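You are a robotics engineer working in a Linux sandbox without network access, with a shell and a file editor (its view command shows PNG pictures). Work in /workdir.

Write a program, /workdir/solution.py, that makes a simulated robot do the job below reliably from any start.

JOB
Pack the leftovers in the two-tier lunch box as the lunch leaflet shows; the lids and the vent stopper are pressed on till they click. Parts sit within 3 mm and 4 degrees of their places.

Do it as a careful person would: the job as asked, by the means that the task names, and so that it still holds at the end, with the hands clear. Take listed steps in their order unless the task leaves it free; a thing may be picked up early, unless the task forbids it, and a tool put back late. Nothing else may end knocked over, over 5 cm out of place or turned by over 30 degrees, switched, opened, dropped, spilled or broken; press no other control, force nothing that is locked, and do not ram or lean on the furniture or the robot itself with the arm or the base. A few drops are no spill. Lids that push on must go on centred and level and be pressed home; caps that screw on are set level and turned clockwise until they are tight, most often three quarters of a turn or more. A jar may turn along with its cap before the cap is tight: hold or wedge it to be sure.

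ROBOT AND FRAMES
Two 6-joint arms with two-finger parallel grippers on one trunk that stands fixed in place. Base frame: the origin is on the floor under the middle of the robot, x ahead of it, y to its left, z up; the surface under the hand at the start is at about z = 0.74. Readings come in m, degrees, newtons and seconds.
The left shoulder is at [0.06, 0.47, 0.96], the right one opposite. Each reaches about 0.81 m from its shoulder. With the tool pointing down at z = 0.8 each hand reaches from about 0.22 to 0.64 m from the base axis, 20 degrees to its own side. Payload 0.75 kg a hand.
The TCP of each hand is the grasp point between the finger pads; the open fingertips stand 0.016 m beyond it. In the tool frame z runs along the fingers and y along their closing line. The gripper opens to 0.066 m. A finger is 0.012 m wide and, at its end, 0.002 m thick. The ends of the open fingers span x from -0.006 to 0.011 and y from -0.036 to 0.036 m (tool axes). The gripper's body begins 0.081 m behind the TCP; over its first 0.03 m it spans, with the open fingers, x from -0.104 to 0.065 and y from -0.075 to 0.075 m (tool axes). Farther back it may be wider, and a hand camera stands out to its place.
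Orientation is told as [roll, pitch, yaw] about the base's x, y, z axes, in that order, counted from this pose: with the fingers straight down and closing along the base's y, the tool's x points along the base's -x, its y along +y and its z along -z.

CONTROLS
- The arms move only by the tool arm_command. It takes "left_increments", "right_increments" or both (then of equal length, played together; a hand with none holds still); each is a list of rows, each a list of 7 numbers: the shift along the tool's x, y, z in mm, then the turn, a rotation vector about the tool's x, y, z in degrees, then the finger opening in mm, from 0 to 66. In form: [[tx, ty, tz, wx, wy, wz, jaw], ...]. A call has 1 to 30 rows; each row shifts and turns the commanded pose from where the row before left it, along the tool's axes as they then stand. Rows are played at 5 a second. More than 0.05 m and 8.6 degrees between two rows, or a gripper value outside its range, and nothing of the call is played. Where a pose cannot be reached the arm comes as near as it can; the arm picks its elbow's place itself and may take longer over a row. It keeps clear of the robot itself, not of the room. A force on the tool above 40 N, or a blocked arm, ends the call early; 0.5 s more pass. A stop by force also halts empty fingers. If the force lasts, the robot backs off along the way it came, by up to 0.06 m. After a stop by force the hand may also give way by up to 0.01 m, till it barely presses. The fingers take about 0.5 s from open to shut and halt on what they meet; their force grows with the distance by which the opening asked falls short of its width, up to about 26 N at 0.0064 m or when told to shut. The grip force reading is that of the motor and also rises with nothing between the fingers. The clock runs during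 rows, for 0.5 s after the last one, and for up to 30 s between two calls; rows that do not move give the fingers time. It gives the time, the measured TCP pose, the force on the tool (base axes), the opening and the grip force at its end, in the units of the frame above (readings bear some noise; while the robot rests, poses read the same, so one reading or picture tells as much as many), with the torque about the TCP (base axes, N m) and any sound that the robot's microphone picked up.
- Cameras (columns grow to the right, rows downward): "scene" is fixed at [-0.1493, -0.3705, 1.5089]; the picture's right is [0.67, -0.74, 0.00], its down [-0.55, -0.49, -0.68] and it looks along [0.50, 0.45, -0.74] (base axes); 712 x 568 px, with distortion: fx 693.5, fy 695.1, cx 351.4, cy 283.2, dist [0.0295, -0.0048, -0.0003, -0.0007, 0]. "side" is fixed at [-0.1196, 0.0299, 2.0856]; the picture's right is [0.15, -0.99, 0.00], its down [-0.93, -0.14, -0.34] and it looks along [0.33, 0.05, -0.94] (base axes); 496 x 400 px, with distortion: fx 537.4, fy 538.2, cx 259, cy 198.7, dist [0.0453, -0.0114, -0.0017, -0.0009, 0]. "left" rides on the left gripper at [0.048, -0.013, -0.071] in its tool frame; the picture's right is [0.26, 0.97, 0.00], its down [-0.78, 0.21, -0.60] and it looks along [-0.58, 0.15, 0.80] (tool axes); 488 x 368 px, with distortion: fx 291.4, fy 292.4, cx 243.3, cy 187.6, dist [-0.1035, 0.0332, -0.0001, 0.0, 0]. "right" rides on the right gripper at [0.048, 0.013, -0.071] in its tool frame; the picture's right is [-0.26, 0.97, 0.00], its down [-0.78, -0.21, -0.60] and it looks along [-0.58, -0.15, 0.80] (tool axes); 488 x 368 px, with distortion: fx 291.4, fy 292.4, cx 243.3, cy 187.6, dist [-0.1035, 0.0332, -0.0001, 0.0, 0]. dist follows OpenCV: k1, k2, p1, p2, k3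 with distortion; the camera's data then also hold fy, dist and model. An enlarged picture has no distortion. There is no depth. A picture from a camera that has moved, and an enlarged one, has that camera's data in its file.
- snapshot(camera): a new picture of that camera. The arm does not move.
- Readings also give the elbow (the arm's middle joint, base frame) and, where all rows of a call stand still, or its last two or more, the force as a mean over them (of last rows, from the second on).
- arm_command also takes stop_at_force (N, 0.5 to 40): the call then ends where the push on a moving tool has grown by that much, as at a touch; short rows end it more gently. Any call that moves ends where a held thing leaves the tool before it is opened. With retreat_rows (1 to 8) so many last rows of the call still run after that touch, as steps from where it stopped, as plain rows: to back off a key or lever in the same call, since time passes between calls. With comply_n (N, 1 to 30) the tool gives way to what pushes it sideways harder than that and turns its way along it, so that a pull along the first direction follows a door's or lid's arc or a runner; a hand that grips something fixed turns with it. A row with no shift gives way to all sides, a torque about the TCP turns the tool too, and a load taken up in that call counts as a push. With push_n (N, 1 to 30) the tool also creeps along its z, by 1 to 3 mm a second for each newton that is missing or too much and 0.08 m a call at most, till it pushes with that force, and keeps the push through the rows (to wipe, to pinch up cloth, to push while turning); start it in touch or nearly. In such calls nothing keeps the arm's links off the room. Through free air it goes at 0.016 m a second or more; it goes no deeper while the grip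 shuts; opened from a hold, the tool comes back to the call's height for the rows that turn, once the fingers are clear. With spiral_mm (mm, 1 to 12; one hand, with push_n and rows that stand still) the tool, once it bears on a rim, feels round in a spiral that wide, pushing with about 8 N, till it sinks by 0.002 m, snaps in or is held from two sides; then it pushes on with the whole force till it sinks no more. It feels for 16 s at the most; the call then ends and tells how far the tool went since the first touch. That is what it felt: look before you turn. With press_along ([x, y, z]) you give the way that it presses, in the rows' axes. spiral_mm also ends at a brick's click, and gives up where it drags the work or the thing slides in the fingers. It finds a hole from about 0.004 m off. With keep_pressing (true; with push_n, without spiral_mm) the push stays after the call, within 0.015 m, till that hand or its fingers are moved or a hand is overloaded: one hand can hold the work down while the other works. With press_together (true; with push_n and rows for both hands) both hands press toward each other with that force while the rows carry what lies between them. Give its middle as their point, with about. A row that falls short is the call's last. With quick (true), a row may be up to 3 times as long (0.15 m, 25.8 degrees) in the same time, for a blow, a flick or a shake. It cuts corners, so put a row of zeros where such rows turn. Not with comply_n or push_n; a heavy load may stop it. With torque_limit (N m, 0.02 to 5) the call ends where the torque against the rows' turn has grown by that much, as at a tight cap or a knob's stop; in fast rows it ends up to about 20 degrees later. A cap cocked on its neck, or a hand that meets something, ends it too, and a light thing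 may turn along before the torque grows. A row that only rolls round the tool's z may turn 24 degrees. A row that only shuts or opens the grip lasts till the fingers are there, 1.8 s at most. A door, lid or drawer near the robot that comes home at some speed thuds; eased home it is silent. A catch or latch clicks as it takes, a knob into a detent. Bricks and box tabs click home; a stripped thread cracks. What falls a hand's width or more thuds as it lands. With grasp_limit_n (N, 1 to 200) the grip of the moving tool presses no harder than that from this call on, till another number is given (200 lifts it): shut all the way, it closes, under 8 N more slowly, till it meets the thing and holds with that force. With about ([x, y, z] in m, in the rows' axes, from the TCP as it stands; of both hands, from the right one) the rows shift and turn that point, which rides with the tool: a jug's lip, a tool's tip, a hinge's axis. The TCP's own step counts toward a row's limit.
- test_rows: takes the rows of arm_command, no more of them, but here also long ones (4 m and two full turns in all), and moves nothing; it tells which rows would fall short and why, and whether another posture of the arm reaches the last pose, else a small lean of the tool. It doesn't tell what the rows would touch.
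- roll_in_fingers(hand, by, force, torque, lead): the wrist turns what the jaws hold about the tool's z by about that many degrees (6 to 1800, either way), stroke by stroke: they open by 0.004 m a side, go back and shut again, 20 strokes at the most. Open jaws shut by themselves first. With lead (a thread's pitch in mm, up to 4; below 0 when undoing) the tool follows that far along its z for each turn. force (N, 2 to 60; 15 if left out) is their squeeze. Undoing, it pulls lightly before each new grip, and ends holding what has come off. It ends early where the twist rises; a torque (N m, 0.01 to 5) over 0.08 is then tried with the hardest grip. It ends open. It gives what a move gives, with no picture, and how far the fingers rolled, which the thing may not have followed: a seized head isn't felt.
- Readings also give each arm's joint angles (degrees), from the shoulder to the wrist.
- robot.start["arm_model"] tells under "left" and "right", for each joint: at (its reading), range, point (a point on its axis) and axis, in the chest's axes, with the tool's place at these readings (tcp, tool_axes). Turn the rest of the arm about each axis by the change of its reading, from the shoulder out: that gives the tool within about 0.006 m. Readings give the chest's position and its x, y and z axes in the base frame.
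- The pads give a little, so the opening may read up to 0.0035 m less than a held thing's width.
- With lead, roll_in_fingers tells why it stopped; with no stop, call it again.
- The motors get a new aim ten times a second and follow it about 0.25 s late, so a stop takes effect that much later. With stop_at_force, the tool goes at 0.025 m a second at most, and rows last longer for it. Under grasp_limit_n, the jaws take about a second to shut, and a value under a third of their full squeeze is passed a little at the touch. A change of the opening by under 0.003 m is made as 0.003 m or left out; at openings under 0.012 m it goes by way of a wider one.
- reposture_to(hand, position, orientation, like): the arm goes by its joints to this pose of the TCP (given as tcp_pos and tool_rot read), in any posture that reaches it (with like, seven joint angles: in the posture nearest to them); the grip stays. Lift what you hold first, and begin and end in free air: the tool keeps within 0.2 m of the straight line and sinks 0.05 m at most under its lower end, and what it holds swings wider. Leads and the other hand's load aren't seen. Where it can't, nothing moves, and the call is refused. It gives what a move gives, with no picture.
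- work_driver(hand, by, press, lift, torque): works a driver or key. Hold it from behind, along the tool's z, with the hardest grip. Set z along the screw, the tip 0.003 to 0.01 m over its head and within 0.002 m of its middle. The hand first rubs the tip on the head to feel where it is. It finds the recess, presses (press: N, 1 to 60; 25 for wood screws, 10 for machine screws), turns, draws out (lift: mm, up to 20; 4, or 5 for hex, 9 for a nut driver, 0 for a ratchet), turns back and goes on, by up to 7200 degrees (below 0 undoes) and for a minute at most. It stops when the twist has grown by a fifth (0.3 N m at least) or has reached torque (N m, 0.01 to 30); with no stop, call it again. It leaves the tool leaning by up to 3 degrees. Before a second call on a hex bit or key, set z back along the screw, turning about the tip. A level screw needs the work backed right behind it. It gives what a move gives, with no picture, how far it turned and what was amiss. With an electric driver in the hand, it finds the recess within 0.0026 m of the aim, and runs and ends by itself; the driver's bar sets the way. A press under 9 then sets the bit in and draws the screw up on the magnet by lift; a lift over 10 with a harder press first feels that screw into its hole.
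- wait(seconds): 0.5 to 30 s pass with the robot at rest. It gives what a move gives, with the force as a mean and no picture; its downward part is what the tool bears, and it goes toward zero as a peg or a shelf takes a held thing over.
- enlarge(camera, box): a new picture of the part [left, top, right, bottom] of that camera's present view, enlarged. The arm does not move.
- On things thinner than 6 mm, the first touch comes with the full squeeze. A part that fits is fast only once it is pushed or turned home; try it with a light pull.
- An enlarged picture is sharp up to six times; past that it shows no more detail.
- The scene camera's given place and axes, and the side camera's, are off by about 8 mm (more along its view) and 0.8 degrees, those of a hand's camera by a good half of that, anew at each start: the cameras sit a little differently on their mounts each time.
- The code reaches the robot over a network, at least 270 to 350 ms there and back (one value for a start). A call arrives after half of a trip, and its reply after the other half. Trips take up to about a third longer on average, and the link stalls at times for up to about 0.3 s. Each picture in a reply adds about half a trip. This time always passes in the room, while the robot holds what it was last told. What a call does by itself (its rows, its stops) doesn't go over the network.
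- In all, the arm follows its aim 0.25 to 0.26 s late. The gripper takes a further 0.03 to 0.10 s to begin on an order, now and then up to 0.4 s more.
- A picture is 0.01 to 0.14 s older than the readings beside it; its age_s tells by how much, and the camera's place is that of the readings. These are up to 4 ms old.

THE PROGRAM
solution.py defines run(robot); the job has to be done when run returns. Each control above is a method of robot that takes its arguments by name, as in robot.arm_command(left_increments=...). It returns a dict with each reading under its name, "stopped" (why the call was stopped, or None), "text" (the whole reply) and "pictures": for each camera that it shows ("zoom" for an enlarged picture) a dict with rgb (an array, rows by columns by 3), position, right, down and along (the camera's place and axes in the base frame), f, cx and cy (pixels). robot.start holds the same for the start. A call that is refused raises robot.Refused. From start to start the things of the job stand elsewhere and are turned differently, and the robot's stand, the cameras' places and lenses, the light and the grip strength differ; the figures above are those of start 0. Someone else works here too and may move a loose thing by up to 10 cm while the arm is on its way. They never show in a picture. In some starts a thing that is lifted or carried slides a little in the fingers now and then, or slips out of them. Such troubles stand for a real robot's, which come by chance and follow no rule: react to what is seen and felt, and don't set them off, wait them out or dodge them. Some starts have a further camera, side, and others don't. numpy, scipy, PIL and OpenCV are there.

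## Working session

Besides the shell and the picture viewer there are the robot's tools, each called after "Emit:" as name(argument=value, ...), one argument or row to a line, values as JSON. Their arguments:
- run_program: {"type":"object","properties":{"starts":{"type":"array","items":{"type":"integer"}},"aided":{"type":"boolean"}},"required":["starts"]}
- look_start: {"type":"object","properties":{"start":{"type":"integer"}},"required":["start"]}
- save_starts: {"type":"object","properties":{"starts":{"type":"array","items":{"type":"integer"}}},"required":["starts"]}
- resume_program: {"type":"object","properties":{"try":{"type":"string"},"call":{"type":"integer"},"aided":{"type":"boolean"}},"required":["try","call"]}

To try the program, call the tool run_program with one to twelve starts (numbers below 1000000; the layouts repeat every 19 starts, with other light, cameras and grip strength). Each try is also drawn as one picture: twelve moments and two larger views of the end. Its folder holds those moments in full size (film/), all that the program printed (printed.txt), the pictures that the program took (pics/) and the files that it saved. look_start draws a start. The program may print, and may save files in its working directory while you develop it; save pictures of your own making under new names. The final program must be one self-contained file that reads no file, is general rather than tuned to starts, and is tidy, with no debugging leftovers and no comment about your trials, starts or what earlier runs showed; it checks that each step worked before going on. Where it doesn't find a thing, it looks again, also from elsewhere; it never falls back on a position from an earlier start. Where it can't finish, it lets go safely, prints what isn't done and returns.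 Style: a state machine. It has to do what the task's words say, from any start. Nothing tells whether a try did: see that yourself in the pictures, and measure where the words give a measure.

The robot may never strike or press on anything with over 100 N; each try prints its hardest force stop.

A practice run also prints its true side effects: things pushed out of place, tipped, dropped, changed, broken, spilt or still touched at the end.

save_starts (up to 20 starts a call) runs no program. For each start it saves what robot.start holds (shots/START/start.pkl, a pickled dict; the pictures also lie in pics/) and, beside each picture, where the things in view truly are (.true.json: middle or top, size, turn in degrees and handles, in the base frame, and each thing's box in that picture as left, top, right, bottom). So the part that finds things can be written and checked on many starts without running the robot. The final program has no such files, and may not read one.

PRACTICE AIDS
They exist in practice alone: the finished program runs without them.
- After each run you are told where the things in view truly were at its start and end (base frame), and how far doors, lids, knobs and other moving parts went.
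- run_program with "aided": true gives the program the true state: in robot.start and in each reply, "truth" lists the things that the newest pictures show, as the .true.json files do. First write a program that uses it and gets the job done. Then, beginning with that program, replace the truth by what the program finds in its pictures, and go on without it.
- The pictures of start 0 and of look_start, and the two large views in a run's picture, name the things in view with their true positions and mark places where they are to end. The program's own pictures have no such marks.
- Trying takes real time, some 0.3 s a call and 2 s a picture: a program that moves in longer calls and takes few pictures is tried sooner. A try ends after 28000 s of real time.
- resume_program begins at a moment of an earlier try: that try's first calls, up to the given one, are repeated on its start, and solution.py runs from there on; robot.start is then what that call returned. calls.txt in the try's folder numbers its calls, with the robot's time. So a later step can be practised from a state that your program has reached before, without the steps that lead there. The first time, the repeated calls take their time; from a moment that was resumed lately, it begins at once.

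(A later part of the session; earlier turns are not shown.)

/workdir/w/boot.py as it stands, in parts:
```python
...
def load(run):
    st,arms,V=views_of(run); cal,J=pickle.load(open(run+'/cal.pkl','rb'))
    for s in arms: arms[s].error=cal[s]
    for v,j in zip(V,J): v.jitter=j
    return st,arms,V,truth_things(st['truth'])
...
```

```bash
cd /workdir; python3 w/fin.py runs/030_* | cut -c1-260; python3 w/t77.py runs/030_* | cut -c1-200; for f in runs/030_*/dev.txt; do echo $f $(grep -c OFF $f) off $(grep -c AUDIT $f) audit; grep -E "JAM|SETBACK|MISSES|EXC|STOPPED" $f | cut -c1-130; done
```

```text
030_start1003 div:1.0 chi:1.0 chi:0.6 spi:1.0 spi:0.9 ric:0.9 ric:0.4 upp:1.0 div2:1.0 sau:0.4 sau:0.6 flu:0.9 flu:1.7 plu:0.9 plu:2.4
030_start1006 div:1.4 chi:1.3 chi:0.7 spi:1.3 spi:0.7 ric:0.7 ric:0.3 upp:1.0 div2:1.0 sau:0.3 sau:0.7 flu:0.7 flu:1.1 plu:1.6 plu:0.7
030_start1007 div:0.0 chi:0.8 chi:1.2/2 spi:1.2 spi:1.2 ric:1.8 ric:0.3 upp:0.0 div2:1.0 sau:1.3 sau:1.8 flu:0.2 flu:0.3 plu:2.2 plu:0.3
030_start1009 div:1.4 chi:0.7 chi:1.5/-2 spi:0.7 spi:0.2 ric:1.3 ric:1.5 upp:1.4 div2:1.0 sau:0.6 sau:0.2 flu:2.4 flu:0.7 plu:2.4 plu:0.8
030_start20 div:1.0 chi:0.5 chi:1.0 spi:1.0 spi:1.7 ric:1.6 ric:1.2 upp:1.0 div2:0.0 sau:1.2 sau:1.8 flu:1.0 flu:1.0 plu:1.8 plu:0.5
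030_start21 div:1.4 chi:0.7 chi:0.2 spi:1.5 spi:1.5 ric:0.8 ric:2.1 upp:0.0 div2:1.0 sau:0.8 sau:1.5 flu:1.3 flu:0.6 plu:0.8 plu:0.7
030_start22 div:1.0 chi:1.8/2 chi:1.0 spi:1.0 spi:1.5 ric:1.0 ric:0.5 upp:1.0 div2:0.0 sau:2.4 sau:1.0 flu:1.2 flu:1.2 plu:1.0 plu:1.2
030_start28 div:0.0 chi:0.3 chi:0.8 spi:1.5 spi:1.1 ric:0.2 ric:1.3 upp:1.0 div2:0.0 sau:1.9 sau:1.1 flu:2.1 flu:2.2 plu:2.1 plu:1.3
030_start5 div:0.0 chi:1.3 chi:1.3 spi:2.2 spi:1.2 ric:0.3 ric:1.3 upp:1.4 div2:0.0 sau*2.7 sau:0.9 flu:1.1 flu:1.2 plu:1.1 plu:0.8
('chi', False) 18 off(x,close) mean [0.85 0.2 ] sd [1.21 1.01] | arm resid sd [0.58 0.66] radial mean -0.15 sd 0.80 | off-resid sd [1.2  1.25] radial -0.97 P<1.1 0.44 P<1.5 0.56
('chi', True) 14 off(x,close) mean [ 0.06 -0.56] sd [0.63 0.68] | arm resid sd [0.61 0.48] radial mean -0.25 sd 0.57 | off-resid sd [0.69 0.73] radial -0.43 P<1.1 0.79 P<1.5 0.79
('clo', False) 25 off(x,close) mean [ 0.65 -0.11] sd [0.87 0.91] | arm resid sd [0.59 0.4 ] radial mean -0.18 sd 0.65 | off-resid sd [1.07 1.06] radial -0.69 P<1.1 0.36 P<1.5 0.64
('clo', True) 8 off(x,close) mean [-0.13  0.24] sd [0.53 0.44] | arm resid sd [0.5  0.43] radial mean -0.39 sd 0.50 | off-resid sd [0.61 0.5 ] radial 0.09 P<1.1 0.88 P<1.5 1.00
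('flu', False) 18 off(x,close) mean [-0.45  0.03] sd [0.83 0.46] | arm resid sd [0.64 0.67] radial mean -0.50 sd 0.75 | off-resid sd [1.19 0.78] radial 0.32 P<1.1 0.56 P<1.5 0.83
('flu', True) 9 off(x,close) mean [-0.07  0.15] sd [0.35 0.43] | arm resid sd [0.52 0.53] radial mean -0.53 sd 0.48 | off-resid sd [0.7  0.43] radial -0.22 P<1.1 1.00 P<1.5 1.00
('ric', False) 18 off(x,close) mean [ 0.18 -0.13] sd [0.74 0.91] | arm resid sd [0.64 0.74] radial mean -0.14 sd 0.85 | off-resid sd [1.   1.34] radial -0.41 P<1.1 0.56 P<1.5 0.83
('ric', True) 8 off(x,close) mean [-0.22  0.24] sd [0.35 0.63] | arm resid sd [0.19 0.53] radial mean 0.12 sd 0.46 | off-resid sd [0.44 0.61] radial -0.09 P<1.1 0.88 P<1.5 1.00
('sau', False) 18 off(x,close) mean [ 0.25 -0.1 ] sd [0.46 0.6 ] | arm resid sd [0.62 0.53] radial mean -0.22 sd 0.65 | off-resid sd [0.95 0.8 ] radial -0.25 P<1.1 0.78 P<1.5 1.00
('spi', False) 26 off(x,close) mean [-0.24 -0.56] sd [0.86 0.95] | arm resid sd [0.6  0.62] radial mean -0.13 sd 0.74 | off-resid sd [0.88 0.97] radial -0.21 P<1.1 0.62 P<1.5 0.77
runs/030_start1003/dev.txt 7 off 0 audit
  MISSES sauce pot 0.00 1.00 [347.98  89.28 811.63] [[0.349, 0.09, 0.811], [0.384, -0.206, 0.757]]
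  JAM 597 entry 42 (0.4 1.5 5.2|0.2 -0.2 -0.0) F [-1.7 -4.4 -0.7]
runs/030_start1006/dev.txt 7 off 0 audit
runs/030_start1007/dev.txt 7 off 0 audit
  MISSES rice ball 0.00 1.00 [276.97 -33.53 760.02] [[0.276, -0.116, 0.76], [0.294, -0.26, 0.76]]
  SETBACK 1 approach rice ball -> search call 457
  MISSES sauce pot 0.00 1.00 [397.09 177.36 811.72] [[0.396, 0.18, 0.811], [0.384, -0.106, 0.757]]
runs/030_start1009/dev.txt 7 off 0 audit
  MISSES chicken piece 0.05 1.00 [ 228.65 -105.13  755.26] [[0.254, -0.127, 0.755], [0.233, -0.21, 0.755]]
  SETBACK 1 approach chicken piece -> search call 115
  STOPPED stopped in row 7 (right hand): the held thing left the tool; the commanded pose is now the measured one
  EXC Interrupted  ['carry', 'close_in', 'travel', 'follow', 'play']
  SETBACK 1 carry chicken piece -> recover call 233
  SETBACK 2 dropped chicken piece -> search call 238
  MISSES sauce pot 0.00 1.00 [382.14 135.84 811.94] [[0.386, 0.136, 0.811], [0.384, -0.156, 0.757]]
runs/030_start20/dev.txt 6 off 0 audit
  MISSES chicken piece 0.09 1.00 [476.22 118.61 750.93] [[0.473, 0.12, 0.751], [0.222, -0.206, 0.755]]
  SETBACK 1 approach chicken piece -> search call 166
  MISSES sauce pot 0.00 1.00 [383.75 133.55 811.51] [[0.38, 0.134, 0.811], [0.361, -0.145, 0.757]]
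runs/030_start21/dev.txt 5 off 0 audit
  MISSES chicken piece 0.07 1.00 [ 228.29 -104.6   755.17] [[0.243, -0.133, 0.755], [0.233, -0.21, 0.755]]
  SETBACK 1 approach chicken piece -> search call 111
  MISSES sauce pot 0.00 1.00 [383.98 136.2  811.65] [[0.388, 0.136, 0.811], [0.384, -0.156, 0.757]]
runs/030_start22/dev.txt 6 off 1 audit
  MISSES rice ball 0.00 1.00 [283.09 -34.59 760.04] [[0.347, -0.034, 0.76], [0.356, -0.242, 0.76]]
  SETBACK 1 approach rice ball -> search call 310
  MISSES sauce pot 0.11 1.00 [434.18 194.97 811.39] [[0.433, 0.192, 0.811], [0.434, -0.106, 0.757]]
  STOPPED stopped in row 6 (right hand): the held thing left the tool; the commanded pose is now the measured one
  EXC Interrupted  ['grasp', 'move', 'follow', 'play']
  SETBACK 1 grasp plum -> recover call 935
runs/030_start28/dev.txt 8 off 0 audit
  MISSES chicken piece 0.00 1.00 [ 224.47 -201.7   755.07] [[0.334, 0.075, 0.755], [0.247, -0.134, 0.755]]
  SETBACK 1 approach chicken piece -> search call 342
runs/030_start5/dev.txt 7 off 0 audit
  MISSES sauce pot 0.00 1.00 [428.63 174.1  812.1 ] [[0.384, -0.038, 0.757], [0.421, 0.173, 0.811]]
  SETBACK 1 dropped pot lid -> search call 802
```

```bash
cd /workdir; cat > w/t83.py <<'E'
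import sys,pickle,re,numpy as np
np.set_printoptions(precision=1,suppress=True,linewidth=220)
for run in sys.argv[1:]:
    st,log=pickle.load(open(run+'/log.pkl','rb'))
    states=[(int(m[3]),m[1],m[2]) for m in re.finditer(r'^> (\w+) (.*?) call (\d+)',open(run+'/dev.txt').read(),re.M)]
    last=None; lastn=0; out=[]
    for n,(name,k,r,p) in enumerate(log,1):
        tr=r.get('truth') if p else None
        if not tr: continue
        b=[u for u in tr if u['name']=='lower lunch box tier']
        if not b: continue
        b=np.r_[np.array(b[0]['centre'][:2])*1e3,b[0]['yaw']]
        if last is not None and np.abs(b-last).max()>.5:
            S=[s for s in states if lastn<=s[0]<n]
            out.append('%d %s %s %s'%(n,S[-1][2][:7] if S else '',"+".join(s[1][:5] for s in S if s[1] in('grasp','set_down','press')) or ('press' if any(s[1]=='press' for s in states if s[0]<n and s[0]>=lastn-6) else '?'),np.round(b-last).astype(int).tolist()))
        last,lastn=b,n
    print(run[5:],*out,sep=' | ')
E
python3 w/t83.py runs/030_*; grep -E "RESULT|OFF|AUDIT|others [a-z]" runs/030_start5/dev.txt | tail -32 | cut -c1-200
```

```text
030_start1003
030_start1006 | 68 divider set_d [0, 1, 0] | 478 divider set_d [0, 2, 0]
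030_start1007 | 68 divider set_d [-1, 0, 0] | 1295 lid set_d+press [0, 1, 0] | 1315 lid press [0, -1, 0]
030_start1009 | 68 divider set_d [-1, 1, 0] | 397 chicken grasp+set_d [-1, 0, 0] | 722 divider set_d [0, 1, 0] | 1333 lid press [0, -1, 0]
030_start20 | 70 divider set_d [-1, 1, 1] | 628 upper t set_d [0, -1, 0] | 1161 lid set_d+press [1, 1, 0]
030_start21 | 68 divider set_d [-1, 1, 0]
030_start22 | 65 divider set_d [-1, 1, 0] | 491 divider set_d [0, 1, 0] | 761 closed  press [0, -1, 0]
030_start28 | 66 divider set_d [0, 1, 0] | 503 chicken set_d [0, 1, 0] | 1534 lid set_d+press [-2, 0, 0]
030_start5 | 69 divider set_d [-2, -1, -1] | 312 chicken set_d [-1, 1, 1] | 1404 lid set_d+press [-2, 1, 0] | 1423 lid press [0, -1, 0] | 1542 vent st press [1, 0, 0]
  RESULT divider [0.4 0.8 3.9] yaw 0.0 TRUE [-1.  1.  4.] yaw 0 tilt 0 corr 0 setb 0
  OFF chicken piece [-50.   28.4   4. ] yaw 0.4 TRUE [-50.5  27.9   4. ] yaw 1 tilt 0
  others chi [-50.   28.4   4. ] [-50.5  27.9   4. ] ;
  OFF chicken piece [-50.9  29.3   4. ] yaw 0.1 TRUE [-51.5  28.9   4. ] yaw 1 tilt 0
  RESULT chicken piece [-50.2  30.3   4. ] yaw -0.4 TRUE [-50.5  29.9   4. ] yaw 0 tilt 0 corr 2 setb 0
  RESULT chicken piece [-51.7 -30.3   4. ] yaw 1.6 TRUE [-51.1 -30.2   4. ] yaw 0 tilt 0 corr 0 setb 0
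  RESULT spinach clump [-50.4  30.9  26. ] yaw 0.0 TRUE [-48.9  31.7  26. ] yaw 0 tilt 0 corr 0 setb 0
  RESULT spinach clump [-51.  -30.6  26. ] yaw 0.0 TRUE [-50.1 -30.3  26. ] yaw 0 tilt 0 corr 0 setb 0
  OFF rice ball [52.1 30.5  4. ] yaw 0.0 TRUE [52.1 31.2  4. ] yaw 0 tilt 0
  RESULT rice ball [50.7 31.2  4. ] yaw 0.0 TRUE [51.1 31.2  4. ] yaw 0 tilt 0 corr 1 setb 0
  RESULT rice ball [ 50.2 -30.9   4. ] yaw 0.0 TRUE [ 50.9 -31.8   4. ] yaw 0 tilt 0 corr 0 setb 0
  RESULT upper tier [ 0.1 -0.8 48. ] yaw 0.1 TRUE [ 0.  0. 48.] yaw 0 tilt 0 corr 0 setb 0
  RESULT divider [-0.5  0.1 10.2] yaw -0.2 TRUE [ 0.  0. 10.] yaw 0 tilt 0 corr 0 setb 0
  RESULT sauce pot [-50.9  30.1  10. ] yaw 0.0 TRUE [-51.   29.8  10. ] yaw 0 tilt 0 corr 0 setb 0
  RESULT sauce pot [-50.7 -31.8  10. ] yaw 0.0 TRUE [-51.1 -31.2  10. ] yaw 0 tilt 0 corr 0 setb 0
  RESULT pot lid [-51.4  29.8  29. ] yaw 0.0  corr 0 setb 1
  OFF closed pot [-51.2  29.4  10.1] yaw 0.0 TRUE [-51.   29.8  10. ] yaw 0 tilt 0
  RESULT closed pot [-50.6  31.2  10. ] yaw 0.0 TRUE [-50.9  31.8  10. ] yaw 0 tilt 0 corr 1 setb 0
  RESULT pot lid [-50.7 -32.2  29. ] yaw 0.0  corr 0 setb 0
  OFF closed pot [-50.4 -32.2   9.9] yaw 0.0 TRUE [-51.2 -32.2  10. ] yaw 0 tilt 0
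  OFF closed pot [-50.6 -32.3  10. ] yaw 0.0 TRUE [-51.2 -32.2  10. ] yaw 0 tilt 0
  RESULT closed pot [-51.  -32.3  10. ] yaw 0.0 TRUE [-51.2 -32.2  10. ] yaw 0 tilt 0 corr 2 setb 0
  OFF fluted cup [51.9 29.6 10. ] yaw 0.0 TRUE [52.1 29.2  9.5] yaw 0 tilt 0
  RESULT fluted cup [50.2 30.6 10. ] yaw 0.0 TRUE [51.1 30.2  9.5] yaw 0 tilt 0 corr 1 setb 0
  RESULT fluted cup [ 50.9 -31.9  10. ] yaw 0.0 TRUE [ 50.9 -32.8   9.5] yaw 0 tilt 0 corr 0 setb 0
  RESULT plum [50.4 30.8 14. ] yaw 0.0 TRUE [51.1 30.2 14.1] yaw 0 tilt 0 corr 0 setb 0
  RESULT plum [ 50.2 -31.9  14. ] yaw 0.0 TRUE [ 49.9 -32.8  14.1] yaw 0 tilt 0 corr 0 setb 0
  RESULT lid [-0.9 -2.1 45. ] yaw 0.0  corr 0 setb 0
  RESULT vent stopper [ 0.4 -0.3 29. ] yaw 0.0  corr 0 setb 0
```

```bash
cd /workdir; for s in 5 28; do awk '/^> plan lid/{p=1} /^> (search|plan) vent/{p=0} p' runs/030_start$s/dev.txt | cut -c1-170; done; grep -h -A12 "^> carry" runs/030_*/dev.txt | awk '/^> carry/{k=$3; n=0} /  load/{n++; if(n==2){gsub(/[(|)]/," "); print k,$4,$5,$6}}' | python3 -c "
import sys,numpy as np,collections
D=collections.defaultdict(list)
for l in sys.stdin: a=l.split(); D[a[0]].append([float(x) for x in a[1:]])
for k,v in D.items(): v=np.array(v); print(k,len(v),np.median(v,0),v.std(0).round(2))"
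```

```text
> plan lid call 1379 t=1985
  leg left last cost 0.0 pick [  0.   -0.  -89.3] place [399.42 115.9  868.54] [  0.     0.   -88.05] open 36 cpu 0.0
> preview lid call 1380 t=1986
  look 1382 cal (-0.2 -0.6 0.2|-0.1 -0.0 -0.0) box (-0.1 0.8 -0.0|-0.0 -0.0 0.2) upp:101/134 +6
  look 1384 cal (-0.4 -0.7 0.4|-0.1 -0.0 -0.0) box (-0.1 0.9 -0.0|-0.0 -0.0 0.1) upp:85/101 +7
> approach lid call 1384 t=1991
  look 1386 cal (0.6 -0.4 0.6|-0.1 -0.2 -0.2) box (-0.1 0.2 -0.0|0.0 -0.0 -0.2) lid:131/131 upp:67/74 +8
  look 1388 cal (0.8 -0.6 0.4|-0.1 -0.3 -0.3) box (0.2 0.1 -0.0|0.0 -0.0 -0.2) lid:107/107 +0
> grasp lid call 1388 t=1997
  settle 1390 (-0.7 0.5 -0.1|0.2 -0.0 0.3) F [-1.9  1.3 -1.8]
  settle 1391 (-0.1 -0.1 0.0|-0.0 -0.0 0.3) F [1.9 1.  0.4]
  gap 21.3 (0.3 0.0 0.1|0.0 0.0 0.0)
> carry lid call 1393 t=2003
  load q0.97 seen0.20 (0.4 0.1 0.2|-0.2 0.2 0.0) gap 21.3
  look 1395 cal (-0.5 -0.7 0.4|-0.1 -0.0 -0.0) box (0.0 0.0 0.0|0.0 0.0 0.0)  +0
  load q0.84 seen0.20 (0.3 0.0 0.2|-0.3 0.2 0.0) gap 21.3
  look 1397 cal (-0.4 -0.7 0.4|-0.1 -0.0 -0.0) box (0.0 0.0 0.0|0.0 0.0 0.0)  +0
> set_down lid call 1397 t=2010
  settle 1398 (0.1 -0.3 -0.8|-0.1 0.1 0.2) F [ 3.7 -3.8 -0.7]
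  lower 1399 entry 10 (-0.7 0.7 0.2|-0.0 0.3 0.1) F [-2.6  1.4 -1.8]
> release lid call 1399 t=2014
> press lid call 1402 t=2018
  look 1404 cal (0.2 -0.1 1.0|-0.1 -0.1 -0.0) box (0.0 0.0 0.0|0.0 0.0 0.0) lid:130/130 +0
  look 1406 cal (0.1 -0.2 0.8|-0.0 -0.1 -0.0) box (0.0 0.0 0.0|0.0 0.0 0.0) lid:112/116 +1
  settle 1411 (-0.0 -0.0 -0.3|-0.1 -0.0 -0.0) F [ 3.9 -4.4  0.5]
  lower 1412 entry 10 (0.2 -0.0 1.6|-0.1 -0.1 -0.0) F [-0.9 -0.3  1.9]
  push 1413 8 (0.2 0.1 0.0|-0.1 -0.1 -0.0) z 866.9 F [0.7 1.2 4.6]
  push 1414 12 (0.1 0.2 -0.2|-0.0 -0.1 -0.0) z 866.7 F [ 1.  -0.9  9.6]
  push 1415 16 (0.1 0.2 -0.2|-0.1 0.0 -0.1) z 866.5 F [-1.5  2.6 14.6]
  HEARD 1416 snap
  push 1416 20 (0.3 0.1 -0.8|-0.0 0.0 -0.1) z 865.7 F [ 0.9 -0.5 19.6]
  push 1417 24 (0.5 0.1 -0.1|-0.1 0.0 0.0) z 865.6 F [ 0.7  0.5 28.2]
  push 1418 0 (-0.3 -0.4 0.1|-0.0 -0.0 -0.1) z 865.7 F [-0.9  0.   2.3]
> check lid call 1420 t=2046
  look 1423 cal (-0.0 0.0 0.7|-0.1 -0.0 -0.0) box (0.0 0.0 0.0|0.0 0.0 0.0) lid:146/146 +1
  look 1424 cal (-0.1 0.1 0.3|-0.1 0.1 0.0) box (0.0 0.0 0.0|0.0 0.0 0.0) lid:177/177 +0
  others
> tick_off lid call 1424 t=2050
  RESULT lid [-0.9 -2.1 45. ] yaw 0.0  corr 0 setb 0
> plan lid call 1505 t=1988
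  leg left last cost 0.0 pick [  0.    -0.   -89.11] place [389.45 109.81 868.1 ] [0.   0.   2.82] open 36 cpu 0.1
> preview lid call 1506 t=1989
  look 1508 cal (0.2 -0.0 0.5|-0.0 -0.1 -0.0) box (-0.0 0.1 -0.0|-0.0 0.0 0.0) upp:113/113 +7
  look 1510 cal (0.2 -0.0 0.3|0.0 -0.1 -0.0) box (-0.3 0.4 -0.0|-0.0 0.0 0.0) upp:99/107 +7
> approach lid call 1510 t=1996
  look 1512 cal (0.1 -0.0 0.3|0.0 0.0 0.1) box (-0.1 0.5 -0.0|-0.0 -0.0 0.1) lid:113/113 upp:82/82 +6
  look 1514 cal (0.1 -0.1 0.2|0.0 -0.0 0.0) box (0.1 0.3 0.0|-0.0 -0.0 0.1) lid:110/110 +0
> grasp lid call 1514 t=2001
  settle 1516 (-0.7 -0.0 0.6|-0.1 0.1 0.0) F [-0.7 -0.4  0.2]
  settle 1517 (-0.1 0.3 0.2|0.1 -0.1 -0.0) F [ 1.1 -0.5 -0.5]
  gap 21.1 (-0.5 0.0 0.2|0.0 0.0 0.0)
> carry lid call 1519 t=2008
  load q1.00 seen0.22 (-0.9 0.3 0.3|-0.4 -0.0 -0.0) gap 21.1
  look 1521 cal (0.1 0.1 0.3|0.0 -0.1 -0.0) box (0.0 0.0 0.0|0.0 0.0 0.0)  +0
  load q0.83 seen0.22 (-2.4 0.3 0.0|-0.4 -0.6 0.0) gap 21.1
  look 1523 cal (0.2 -0.0 0.3|0.0 -0.1 -0.0) box (0.0 0.0 0.0|0.0 0.0 0.0)  +0
> set_down lid call 1523 t=2016
  settle 1528 (0.6 -0.2 -1.4|0.1 -0.1 -0.0) F [ 4.1 -4.2 -1.4]
  lower 1529 entry 10 (-0.2 1.0 -0.1|0.2 -0.0 -0.0) F [-1.2  1.3 -1.2]
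> release lid call 1529 t=2026
> press lid call 1532 t=2029
  look 1534 cal (1.3 0.1 -0.4|0.1 -0.3 0.1) box (0.0 0.0 0.0|0.0 0.0 0.0) lid:111/111 +0
  look 1536 cal (0.6 0.1 0.4|-0.0 -0.2 -0.0) box (0.0 0.0 0.0|0.0 0.0 0.0) lid:106/118 +0
  settle 1542 (0.6 -0.2 0.6|-0.0 -0.2 -0.1) F [-0.7  0.8 -1.1]
  lower 1543 entry 10 (-0.0 0.5 1.6|-0.1 -0.1 0.1) F [ 0.1 -0.9  0. ]
  push 1544 8 (-0.5 0.7 -0.2|0.0 0.0 0.1) z 866.6 F [-2.8  3.7  3. ]
  push 1545 12 (-0.3 0.7 -0.3|0.0 0.0 0.1) z 866.3 F [-1.3  1.4  8.6]
  push 1546 16 (-0.6 0.7 -0.2|0.1 0.1 0.0) z 866.1 F [-3.8  4.7 14.2]
  push 1547 20 (-0.4 0.5 -0.2|0.0 0.1 0.1) z 865.9 F [-1.3  1.5 21. ]
  HEARD 1548 snap
  push 1548 24 (-0.1 0.4 -0.9|0.0 0.0 0.1) z 865.0 F [ 1.3 -0.4 27.6]
  push 1549 28 (-0.0 0.4 0.0|0.0 0.0 0.1) z 865.0 F [ 1.1  0.5 31.9]
  push 1550 0 (-0.3 -0.0 0.4|0.0 0.0 -0.0) z 865.4 F [-0.9  0.5  2.9]
> check lid call 1552 t=2061
  look 1554 cal (-0.1 0.1 -0.3|0.0 0.1 0.0) box (0.0 0.0 0.0|0.0 0.0 0.0) lid:137/137 +0
  look 1555 cal (-0.2 0.1 -0.8|0.0 0.2 0.1) box (0.0 0.0 0.0|0.0 0.0 0.0) lid:191/191 +0
  others
> tick_off lid call 1555 t=2066
  RESULT lid [-3.2  0.4 45. ] yaw 0.3  corr 1 setb 0
divider 20 [-0.5   0.2   1.55] [0.61 0.14 0.75]
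chicken 33 [-0.4  0.3  0.1] [1.07 0.49 1.01]
spinach 30 [-0.15  0.   -0.3 ] [0.75 0.31 0.97]
rice 26 [-0.3  0.1  0.5] [0.74 0.33 1.06]
upper 9 [ 0.4  0.  -0.1] [0.68 0.11 0.46]
sauce 32 [ 0.05 -0.1  -0.15] [0.62 0.38 0.9 ]
pot 32 [-0.5  -0.1   0.85] [0.64 0.38 1.72]
fluted 26 [ 0.2   0.1  -0.05] [0.81 0.22 1.01]
plum 27 [0.  0.1 0.5] [0.75 0.24 1.64]
lid 9 [-1.2  0.3  0.1] [0.79 0.16 0.81]
vent 13 [-0.2  0.   0.4] [0.42 0.25 1.18]
closed 7 [-0.2  0.4  0.6] [0.89 0.23 0.49]
```

```bash
cd /workdir; python3 w/mont.py w/m.png 2 1.0 runs/030_start28/ov/1521.jpg runs/030_start28/ov/1523.jpg runs/030_start5/ov/1384.jpg runs/030_start5/ov/1397.jpg; sed -n '/^class Sighting/,$p' src/40_vision.py
```

```text
class Sighting:
    """The edges of one thing in one view, sought within reach pixels of where it is expected."""

    def __init__(self, view, thing, reach):
        self.view, self.thing, self.swell = view, thing, 0.0
        points, pixels, normals = outline(view, thing)
        span = 2 * reach + max(4, reach)
        steps = np.arange(-span, span + 1) / 2
        lines = pixels[:, None] + steps[:, None] * normals[:, None]
        self.seen, self.visible = 0.0, 0
        self.points, self.normals, self.offsets = points[:0], normals[:0], np.empty(0)
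        hidden = ndimage.maximum_filter1d(sample(view.hidden, lines, 1.0) > 0.1, 7, 1) if len(points) else np.True_
        if hidden.all():
            return
        world = apply(thing.pose, points)
        if thing.colour == "rim":
            breadth = WALL * MM * np.linalg.norm(view.gradient(world, normals)[:, :2], axis=1)
            strength, shift = find_bands(view, pixels, normals, steps, hidden, reach, breadth)
        else:
            strength, shift = find_edges(view, thing.colour, lines, steps, hidden, reach)
        visible = ~hidden[:, span] & ~view.blocked(world, thing)
        good = visible & (strength > 0.25)
        self.seen, self.visible = visible.mean(), visible.sum()
        self.points, self.normals = points[good], normals[good]
        self.offsets = (pixels[good] * normals[good]).sum(1) + shift[good]

    def misses(self):
        """Distance of each edge from the outline in pixels, the edge's place, and its pixels per metre there."""
        world = apply(self.thing.pose, self.points)
        miss = (self.view.project(world) * self.normals).sum(1) - self.offsets + self.swell
        return miss, world, self.view.gradient(world, self.normals)

    def noise(self, gradient, blur=1.0):
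        return np.hypot(0.5 * blur, self.thing.kind.roughness * np.linalg.norm(gradient, axis=1).mean())

    def agreeing(self):
        """How many of the visible places on the outline have their edge close by."""
        if not len(self.points):
            return 0
        miss, _, gradient = self.misses()
        noise, miss = self.noise(gradient), miss - self.swell
        return int((np.abs(miss - np.clip(np.median(miss), -1.5 * noise, 1.5 * noise)) < 2.5 * noise).sum())


def displaced(a, twist):
    """Pose a, shifted and turned about its own origin along the base axes."""
    return pose(a[:3, 3] + twist[:3], turn(twist[3:]) @ a[:3, :3])


class Belief:
    """By how much some things that move as one may be off their poses, along and about the axes of a frame."""

    def __init__(self, things, spread, frame=None):
        self.expected = {thing: thing.pose for thing in things}
        self.spread, self.offset = spread, np.zeros(6)
        self.frame = pose(things[0].middle) if frame is None else frame

    def move(self, step):
        self.offset = self.offset + step
        for thing, expected in self.expected.items():
            thing.pose = self.frame @ small_pose(self.offset) @ inverse(self.frame) @ expected


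JITTER = np.r_[[0.3 * MM] * 3, [0.06 * DEG] * 3]


def adjust(sightings, beliefs, arms=(), blur=1.0, rounds=3):
    """Moves the things that have a belief, and the calibration of the arms, till the outlines lie on the edges."""
    sightings = [s for s in sightings if len(s.points) > 3]
    views = [view for view in dict.fromkeys(s.view for s in sightings) if view.arm in arms]
    views = views if len(views) > 1 else []
    owners = {thing: belief for belief in beliefs for thing in belief.expected}
    columns, size = {}, 0
    for group, width in ((beliefs, 6), (arms, 16), (views, 6), (sightings, 1)):
        for member in group:
            columns[member] = np.arange(size, size + width)
            size += width
    for _ in range(rounds):
        spread, offset = np.ones(size), np.zeros(size)
        for belief in beliefs:
            spread[columns[belief]], offset[columns[belief]] = belief.spread, belief.offset
        for arm in arms:
            spread[columns[arm]], offset[columns[arm]] = arm.spread, arm.error - arm.expected
        for view in views:
            spread[columns[view]], offset[columns[view]] = JITTER, view.jitter
        levers = {view: view.arm.camera_levers(view.q, view.load) for view in {s.view for s in sightings}}
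        normal, pull = np.zeros((size, size)), np.zeros(size)
        for s in sightings:
            miss, world, gradient = s.misses()
            noise = s.noise(gradient, blur)
            spread[columns[s]], offset[columns[s]] = noise, s.swell
            parts = {s: np.ones((len(miss), 1))}
            if s.thing in owners:
                belief = owners[s.thing]
                pivot, axes = apply(belief.frame, belief.offset[:3]), belief.frame[:3, :3]
                parts[belief] = np.c_[gradient @ axes, np.cross(world - pivot, gradient) @ axes]
            moved = -np.c_[gradient, np.cross(world - s.view.camera[:3, 3], gradient)]
            if s.view in views:
                parts[s.view] = moved
            if s.view.arm in arms:
                parts[s.view.arm] = moved @ levers[s.view]
            jacobian, index = np.hstack(list(parts.values())), np.concatenate([columns[member] for member in parts])
            # Neighbouring edges err alike, so a long outline counts for less than its length.
            weight = min(1.0, 3 / np.sqrt(len(miss))) / (noise ** 2 + 0.5 * miss ** 2)
            normal[np.ix_(index, index)] += jacobian.T @ (jacobian * weight[:, None])
            pull[index] += jacobian.T @ (weight * miss)
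        spread = np.maximum(spread, 1e-9)
        step = -spread * np.linalg.solve(normal * np.outer(spread, spread) + np.eye(size),
                                         pull * spread + offset / spread)
        for belief in beliefs:
            belief.move(step[columns[belief]])
        for arm in arms:
            arm.error = arm.error + step[columns[arm]]
        for view in views:
            view.jitter += step[columns[view]]
        for s in sightings:
            s.swell += step[columns[s]][0]


def leeway(shift, height=0.0, yaw=0.0, tilt=0.0):
    """Spread of a pose from mm and degrees."""
    return np.r_[shift * MM, shift * MM, height * MM, tilt * DEG, tilt * DEG, yaw * DEG]


def agreement(sightings):
    """Share of the visible outline that lies on edges, and how many whole outlines are visible."""
    return (sum(s.agreeing() for s in sightings) / max(1, sum(s.visible for s in sightings)),
            sum(s.seen for s in sightings))


def fit(thing, views, spread, reaches=(12, 6, 3, 3), frame=None):
    """Draws a thing onto its edges and returns the agreement."""
    beliefs = [Belief([thing], spread, frame)]
    for reach in reaches:
        sightings = [Sighting(view, thing, reach) for view in views]
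        adjust(sightings, beliefs, blur=max(1.0, reach / 3), rounds=2)
    return agreement(sightings)


def patches(views, kind, rest, middle, radius, covers=(), cover_score=0.0):
    """Places near middle where the views show a patch of a kind's colour and shape, the clearest first.

    Where the things in covers stand, the colour is taken to match by cover_score.
    """
    points = apply(rest, kind.points)
    size = np.ptp(points[:, :2], axis=0)
    cell = float(np.clip(np.sqrt(size.prod()) / 16, 2 * MM, 10 * MM))
    half = int(norm(size) / 2 / cell) + 5
    ticks = np.arange(-int(radius / cell) - half, int(radius / cell) + half + 1) * cell
    wide = np.linalg.norm(points[:, :2], axis=1)
    level = points[wide > 0.97 * wide.max(), 2]
    grid = np.stack(np.meshgrid(middle[0] + ticks, middle[1] + ticks, middle[2] + (level.mean() + level.max()) / 2),
                    -1)[:, :, 0]
    colour, weight = np.zeros((2, *grid.shape[:2]), np.float32)
    for view in views:
        ray = view.camera[:3, 3] - grid
        steep = np.clip(3 * (ray[..., 2] / np.linalg.norm(ray, axis=2) - 0.45), 0, 1).astype(np.float32)
        pixels = view.project(grid)
        clear = steep * (1 - sample(view.hidden, pixels, 1.0))
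        colour += clear * sample(view.score(kind.colour), pixels)
        weight += clear
    known = (weight > 0.05).astype(np.float32)
    colour = known * colour / np.maximum(weight, 0.05)
    for thing in covers:
        corners = (thing.points[:, :2] - grid[0, 0, :2]) / cell
        cv2.fillConvexPoly(colour, cv2.convexHull(corners.round().astype(np.int32)), cover_score)
    yaws = np.arange(0, kind.period, max(4 * DEG, 3 * cell / size.max())) if kind.period else np.zeros(1)
    responses = []
    for yaw in yaws:
        inner = np.zeros((2 * half + 1,) * 2, np.uint8)
        corners = (points @ turn(UP * yaw).T)[:, :2] / cell + half
        cv2.fillConvexPoly(inner, cv2.convexHull(corners.round().astype(np.int32)), 1)
        ring = cv2.dilate(inner, cv2.getStructuringElement(cv2.MORPH_ELLIPSE, (9, 9))) - inner
        means = []
        for mask in (inner, ring):
            kernel = (mask / mask.sum()).astype(np.float32)
            share = cv2.filter2D(known, -1, kernel)
            means.append((cv2.filter2D(colour, -1, kernel) / np.maximum(share, 0.01), share))
        responses.append((means[0][0] - means[1][0]) * np.clip(2 * np.minimum(means[0][1], means[1][1]) - 0.2, 0, 1))
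    response = np.max(responses, 0)
    peak = (response == ndimage.maximum_filter(response, int(max(size.min(), 25 * MM) / cell) | 1)) & (response > 0.15)
    peak &= np.linalg.norm(grid[..., :2] - middle[:2], axis=2) <= radius
    order = sorted(zip(*np.nonzero(peak)), key=lambda at: -response[at])
    return [flat_pose(*grid[at][:2], middle[2], yaws[np.argmax([r[at] for r in responses])]) @ rest for at in order]
```

View /workdir/w/m.png

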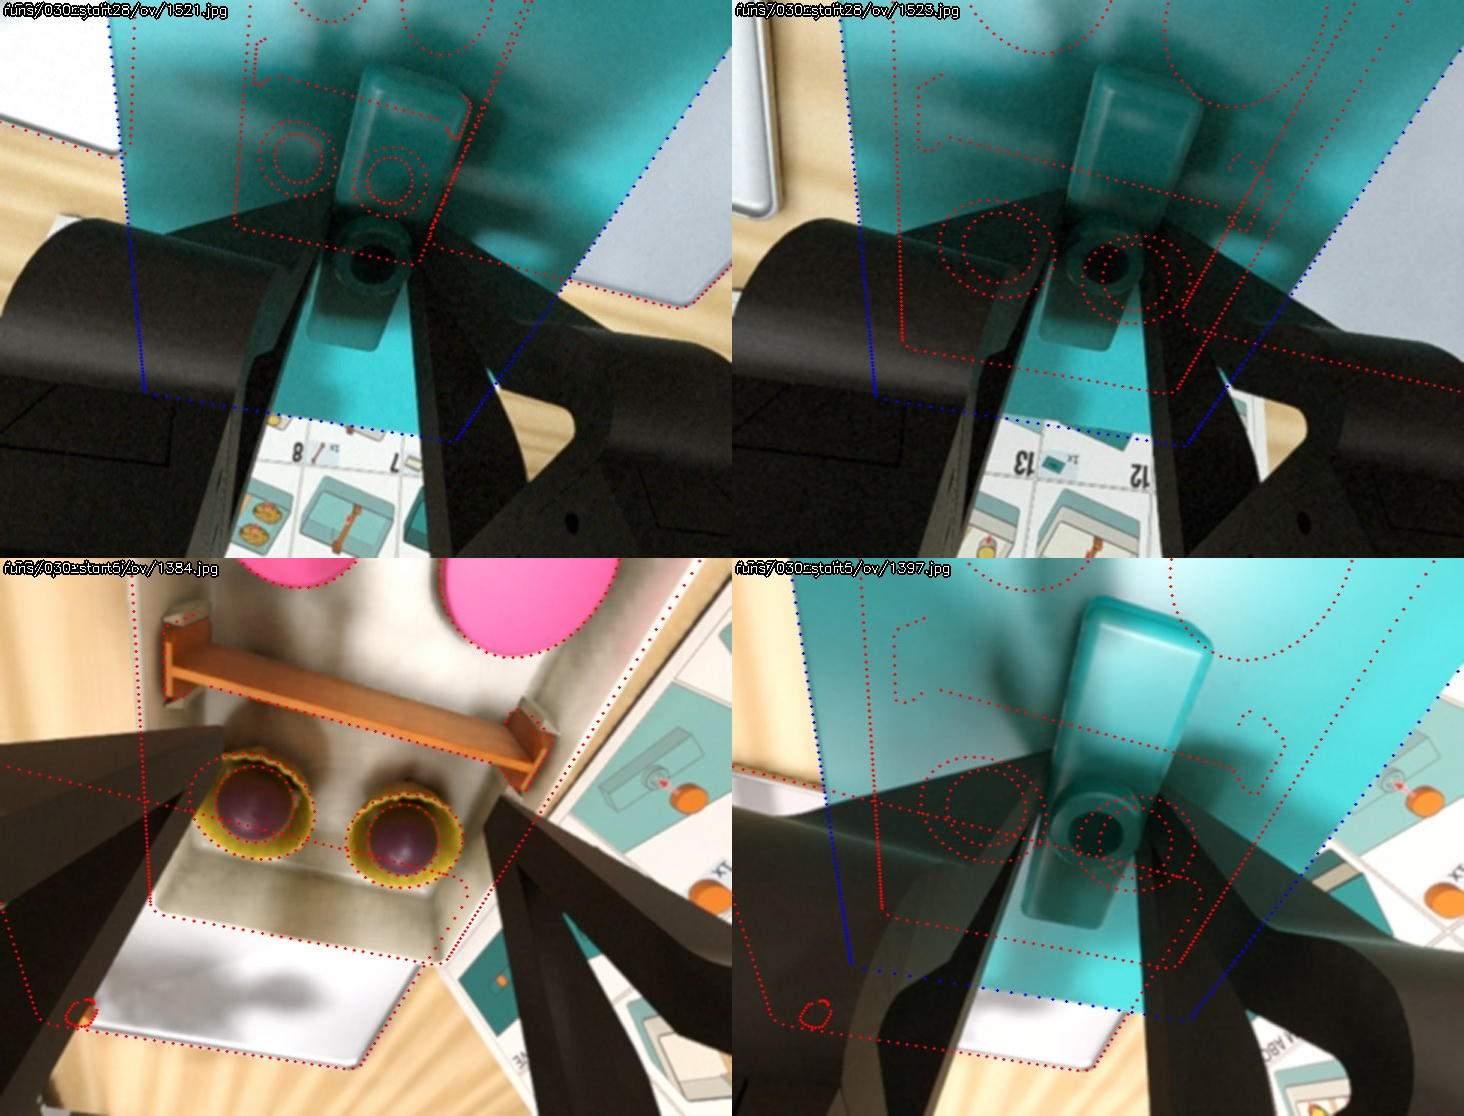

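```bash
cd /workdir; show(){ awk -v a=$2 -v b=$3 '/^> /{for(i=1;i<NF;i++) if($i=="call") n=$(i+1)} n>=a&&n<=b' runs/030_start$1/dev.txt | grep -v "settle" | cut -c1-190; echo; }; show 21 72 140; show 20 120 180; show 1009 205 260; show 22 915 945; show 5 785 815
```

```text
> approach chicken piece call 107 t=259
  look 109 cal (1.1 0.4 -0.1|0.1 -0.3 -0.0) box (0.0 0.0 0.0|0.0 0.0 0.0) chi:49/54 ric:13/29 +7
  look 111 cal (1.2 0.4 -0.5|-0.0 -0.2 -0.0) box (0.0 0.0 0.0|0.0 0.0 0.0) chi:6/86 ric:8/32 +4
  MISSES chicken piece 0.07 1.00 [ 228.29 -104.6   755.17] [[0.243, -0.133, 0.755], [0.233, -0.21, 0.755]]
  SETBACK 1 approach chicken piece -> search call 111
> search chicken piece call 111 t=265
  look 117 cal (0.0 -0.4 0.3|0.0 0.1 -0.0) box (-1.5 -0.3 -0.0|-0.0 0.0 -0.2) low:45/51 +11
  look 119 cal (0.2 -0.5 0.0|0.0 0.1 -0.1) box (-1.9 -1.1 -0.0|-0.0 0.0 -0.2)  +5
  look 121 cal (0.5 -0.7 0.4|0.1 0.1 -0.0) box (-1.8 -0.2 -0.0|-0.0 0.0 -0.4) div:9/22 +12
> plan chicken piece call 121 t=281
  leg right relay cost 8.1 pick [14.    0.   84.38] place [ 249.08 -125.92  767.11] [14.   0.   6.4] open 50 cpu 2.3

> approach chicken piece call 132 t=291
  look 134 cal (1.3 0.2 0.4|-0.0 -0.2 0.1) box (0.0 0.0 0.0|0.0 0.0 0.0) chi:47/56 ric:14/31 +7
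  look 136 cal (1.9 0.1 -0.4|-0.1 -0.2 0.1) box (0.0 0.0 0.0|0.0 0.0 0.0) ric:13/39 chi:70/93 +4
> grasp chicken piece call 136 t=297
  gap 38.4 (0.8 0.0 -0.4|0.0 0.0 0.0)
> carry chicken piece call 146 t=315
  load q0.71 seen0.81 (-0.8 -0.4 -0.3|-0.0 -0.0 0.2) gap 38.4
  look 148 cal (0.7 0.2 0.6|-0.0 -0.1 0.0) box (0.0 0.0 0.0|0.0 0.0 0.0)  +1
  load q0.14 seen0.82 (-1.2 -0.3 0.2|-0.0 -0.0 0.9) gap 38.4
  look 150 cal (0.8 0.0 0.6|-0.0 -0.1 -0.0) box (0.0 0.0 0.0|0.0 0.0 0.0)  +0
> set_down chicken piece call 150 t=324
  lower 155 entry -0 (-0.4 -0.3 -1.1|-0.1 0.2 -0.1) F [ 2.4 -2.4 -1.2]
> release chicken piece call 155 t=333
> plan chicken piece call 158 t=336
  leg left last cost 2.0 pick [ 14.   -10.     0.34] place [379.73 134.13 769.17] [ 14.   -10.   -89.66] open 50 cpu 0.1
> preview chicken piece call 158 t=336
  look 160 cal (0.9 -0.0 -1.3|0.2 -0.2 -0.0) box (0.8 -0.7 0.0|0.0 -0.0 -0.1) low:101/101 ric:4/18 chi:32/40 +11
  look 162 cal (1.1 0.9 -1.2|0.1 -0.1 -0.0) box (0.9 -0.6 0.0|0.0 0.0 -0.0) low:81/82 ric:3/17 chi:9/42 +10
> approach chicken piece call 162 t=343
  look 164 cal (0.3 0.2 0.2|0.0 -0.0 0.0) box (0.0 0.0 0.0|0.0 0.0 0.0) chi:40/58 +1
  look 166 cal (0.3 -0.1 0.2|-0.0 -0.1 -0.0) box (0.0 0.0 0.0|0.0 0.0 0.0) chi:8/92 +0
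  MISSES chicken piece 0.09 1.00 [476.22 118.61 750.93] [[0.473, 0.12, 0.751], [0.222, -0.206, 0.755]]
  SETBACK 1 approach chicken piece -> search call 166
> search chicken piece call 166 t=349
  look 168 cal (0.5 0.6 1.3|-0.0 -0.0 -0.0) box (-0.9 0.2 -0.0|0.0 -0.0 0.0) low:63/63 +6
  look 170 cal (0.3 0.5 0.5|-0.1 0.0 0.1) box (-1.1 0.1 -0.0|0.0 -0.0 0.1) low:65/65 +3
  look 172 cal (0.4 0.1 0.2|-0.1 0.0 0.0) box (-0.8 0.1 -0.0|0.0 -0.0 0.1) low:70/76 +1
> plan chicken piece call 172 t=362
  leg left last cost 2.0 pick [ 14.   -10.     1.66] place [379.83 133.73 769.17] [ 14.  -10.  -89.6] open 50 cpu 0.1
> preview chicken piece call 172 t=362
  look 174 cal (0.8 0.4 -1.3|0.1 -0.1 -0.0) box (0.6 0.0 0.0|0.0 -0.0 -0.2) low:100/100 ric:6/18 chi:30/40 +10
  look 176 cal (1.3 1.1 -1.3|0.1 -0.1 -0.1) box (1.0 0.1 0.0|0.0 -0.0 -0.1) low:82/84 ric:6/18 chi:12/41 +10
> approach chicken piece call 176 t=369
  look 178 cal (0.3 0.0 0.2|-0.0 -0.1 0.0) box (0.0 0.0 0.0|0.0 0.0 0.0) chi:42/58 +1
  look 180 cal (0.3 0.0 0.3|-0.0 -0.1 -0.0) box (0.0 0.0 0.0|0.0 0.0 0.0) chi:10/92 +0
> grasp chicken piece call 180 t=375
  gap 38.4 (-0.1 0.0 -0.3|0.0 0.0 0.0)

> tick_off chicken piece call 206 t=384
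  RESULT chicken piece [-50.5  30.1   4. ] yaw -0.9 TRUE [-49.7  30.3   4. ] yaw -1 tilt 0 corr 0 setb 1
> plan chicken piece call 206 t=385
  leg right relay cost 9.5 pick [ 14.   -10.    94.15] place [ 241.62 -105.05  768.41] [ 14.   -10.   141.99] open 50 cpu 1.0
> approach chicken piece call 222 t=393
  look 224 cal (-0.3 -0.3 0.5|-0.1 0.0 0.1) box (-0.1 -0.6 -0.0|-0.0 -0.0 -0.3) chi:59/60 low:25/32 +8
  look 226 cal (-0.2 -0.3 0.0|-0.1 0.0 0.1) box (-0.1 -0.8 -0.0|-0.0 -0.0 -0.3) chi:82/96 +2
> grasp chicken piece call 226 t=399
  gap 38.7 (0.1 0.0 -0.1|0.0 0.0 0.0)
> carry chicken piece call 232 t=411
  STOPPED stopped in row 7 (right hand): the held thing left the tool; the commanded pose is now the measured one
  EXC Interrupted  ['carry', 'close_in', 'travel', 'follow', 'play']
  SETBACK 1 carry chicken piece -> recover call 233
> recover chicken piece call 233 t=413
> dropped chicken piece call 235 t=415
  SETBACK 2 dropped chicken piece -> search call 238
> search chicken piece call 238 t=417
  look 243 cal (-0.4 -0.0 -0.3|-0.0 0.0 0.0) box (0.0 0.0 0.0|0.0 0.0 0.0)  +7
  look 245 cal (-0.2 -0.2 -0.1|0.0 0.0 -0.0) box (-1.0 0.2 -0.0|-0.0 0.0 0.2) low:26/26 +10
  look 247 cal (-0.3 -0.3 -0.3|0.0 -0.0 -0.1) box (-0.9 0.2 -0.0|-0.0 -0.0 0.1)  +9
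> plan chicken piece call 247 t=429
  leg right relay cost 9.8 pick [14.    0.   95.79] place [ 239.64 -103.73  767.11] [ 14.     0.   141.81] open 50 cpu 1.4

> check fluted cup call 917 t=1467
  look 919 cal (-0.1 -0.4 -0.6|0.0 -0.0 -0.0) box (0.2 0.0 0.0|-0.0 0.0 0.1) upp:122/146 flu:33/33 +6
  look 920 cal (-0.1 -0.5 -0.9|0.1 0.0 -0.0) box (0.1 0.0 0.0|-0.0 0.0 0.1) upp:178/192 flu:68/68 +4
  others
> tick_off fluted cup call 920 t=1473
  RESULT fluted cup [ 50.2 -31.2  10. ] yaw 0.0 TRUE [ 50.  -32.    9.5] yaw 0 tilt 0 corr 1 setb 0
> plan plum call 920 t=1473
  leg right relay cost 3.2 pick [ 0.    0.   25.76] place [286.24 -25.97 773.  ] [ 0.    0.   59.61] open 45 cpu 0.6
> approach plum call 923 t=1477
  look 925 cal (0.4 0.2 0.3|0.1 -0.1 0.0) box (0.0 0.0 0.0|0.0 0.0 0.0) plu:33/33 +1
  look 927 cal (0.7 -0.1 -0.1|0.1 -0.1 -0.1) box (0.0 0.0 0.0|0.0 0.0 0.0) plu:56/56 +1
> grasp plum call 927 t=1482
  STOPPED stopped in row 6 (right hand): the held thing left the tool; the commanded pose is now the measured one
  EXC Interrupted  ['grasp', 'move', 'follow', 'play']
  SETBACK 1 grasp plum -> recover call 935
> recover plum call 935 t=1493
> put_back plum call 937 t=1495
> carry plum call 937 t=1495
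  load q0.84 seen0.72 (0.7 0.3 7.2|0.0 -0.0 -0.0) gap 23.9
  look 939 cal (0.4 0.3 0.1|0.1 -0.1 0.0) box (0.0 0.0 0.0|0.0 0.0 0.0)  +1
  load q0.98 seen0.70 (0.2 0.2 8.1|0.0 -0.0 -0.0) gap 23.9
  look 941 cal (0.6 -0.2 -0.3|0.1 -0.1 -0.0) box (0.0 0.0 0.0|0.0 0.0 0.0)  +1
> set_down plum call 941 t=1502
  lower 943 entry 2 (-0.1 0.1 3.2|0.1 -0.0 -0.0) F [-7.7 -4.2 -0.6]
> release plum call 943 t=1505

> preview pot lid call 785 t=1161
  look 787 cal (0.1 0.0 -0.1|0.2 -0.1 -0.1) box (0.1 0.5 -0.0|-0.0 -0.0 0.2) upp:78/112 +2
  look 789 cal (-0.0 -0.1 0.4|0.1 -0.1 -0.2) box (0.2 0.5 -0.0|-0.0 -0.0 0.2) upp:37/50 +2
> approach pot lid call 789 t=1166
  look 791 cal (-0.9 0.1 0.1|0.1 0.1 -0.1) box (0.0 0.0 0.0|0.0 0.0 0.0) pot:51/51 +0
  look 793 cal (-1.0 0.2 0.4|0.1 0.0 -0.2) box (0.0 0.0 0.0|0.0 0.0 0.0) pot:88/88 +0
> grasp pot lid call 793 t=1171
  gap 0.0 (0.0 0.0 0.0|0.0 0.0 0.0)
> dropped pot lid call 799 t=1177
  SETBACK 1 dropped pot lid -> search call 802
> search pot lid call 802 t=1179
  look 808 cal (-0.7 -0.2 1.0|-0.1 0.0 -0.1) box (-0.4 -0.2 -0.0|0.0 0.0 0.1) upp:60/60 +4
  look 810 cal (0.2 -0.1 0.5|0.0 -0.0 0.0) box (-0.2 -0.1 -0.0|0.0 0.0 0.1) upp:39/39 +4
  look 812 cal (0.1 -0.1 0.8|0.1 -0.0 -0.0) box (-0.0 0.1 -0.0|0.0 0.0 0.1) upp:34/38 +1
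> plan pot lid call 812 t=1192
  leg right relay cost 3.2 pick [ 0.   0.  57.7] place [278.08 -41.74 763.  ] [  0.     0.   122.23] open 59 cpu 0.9
```

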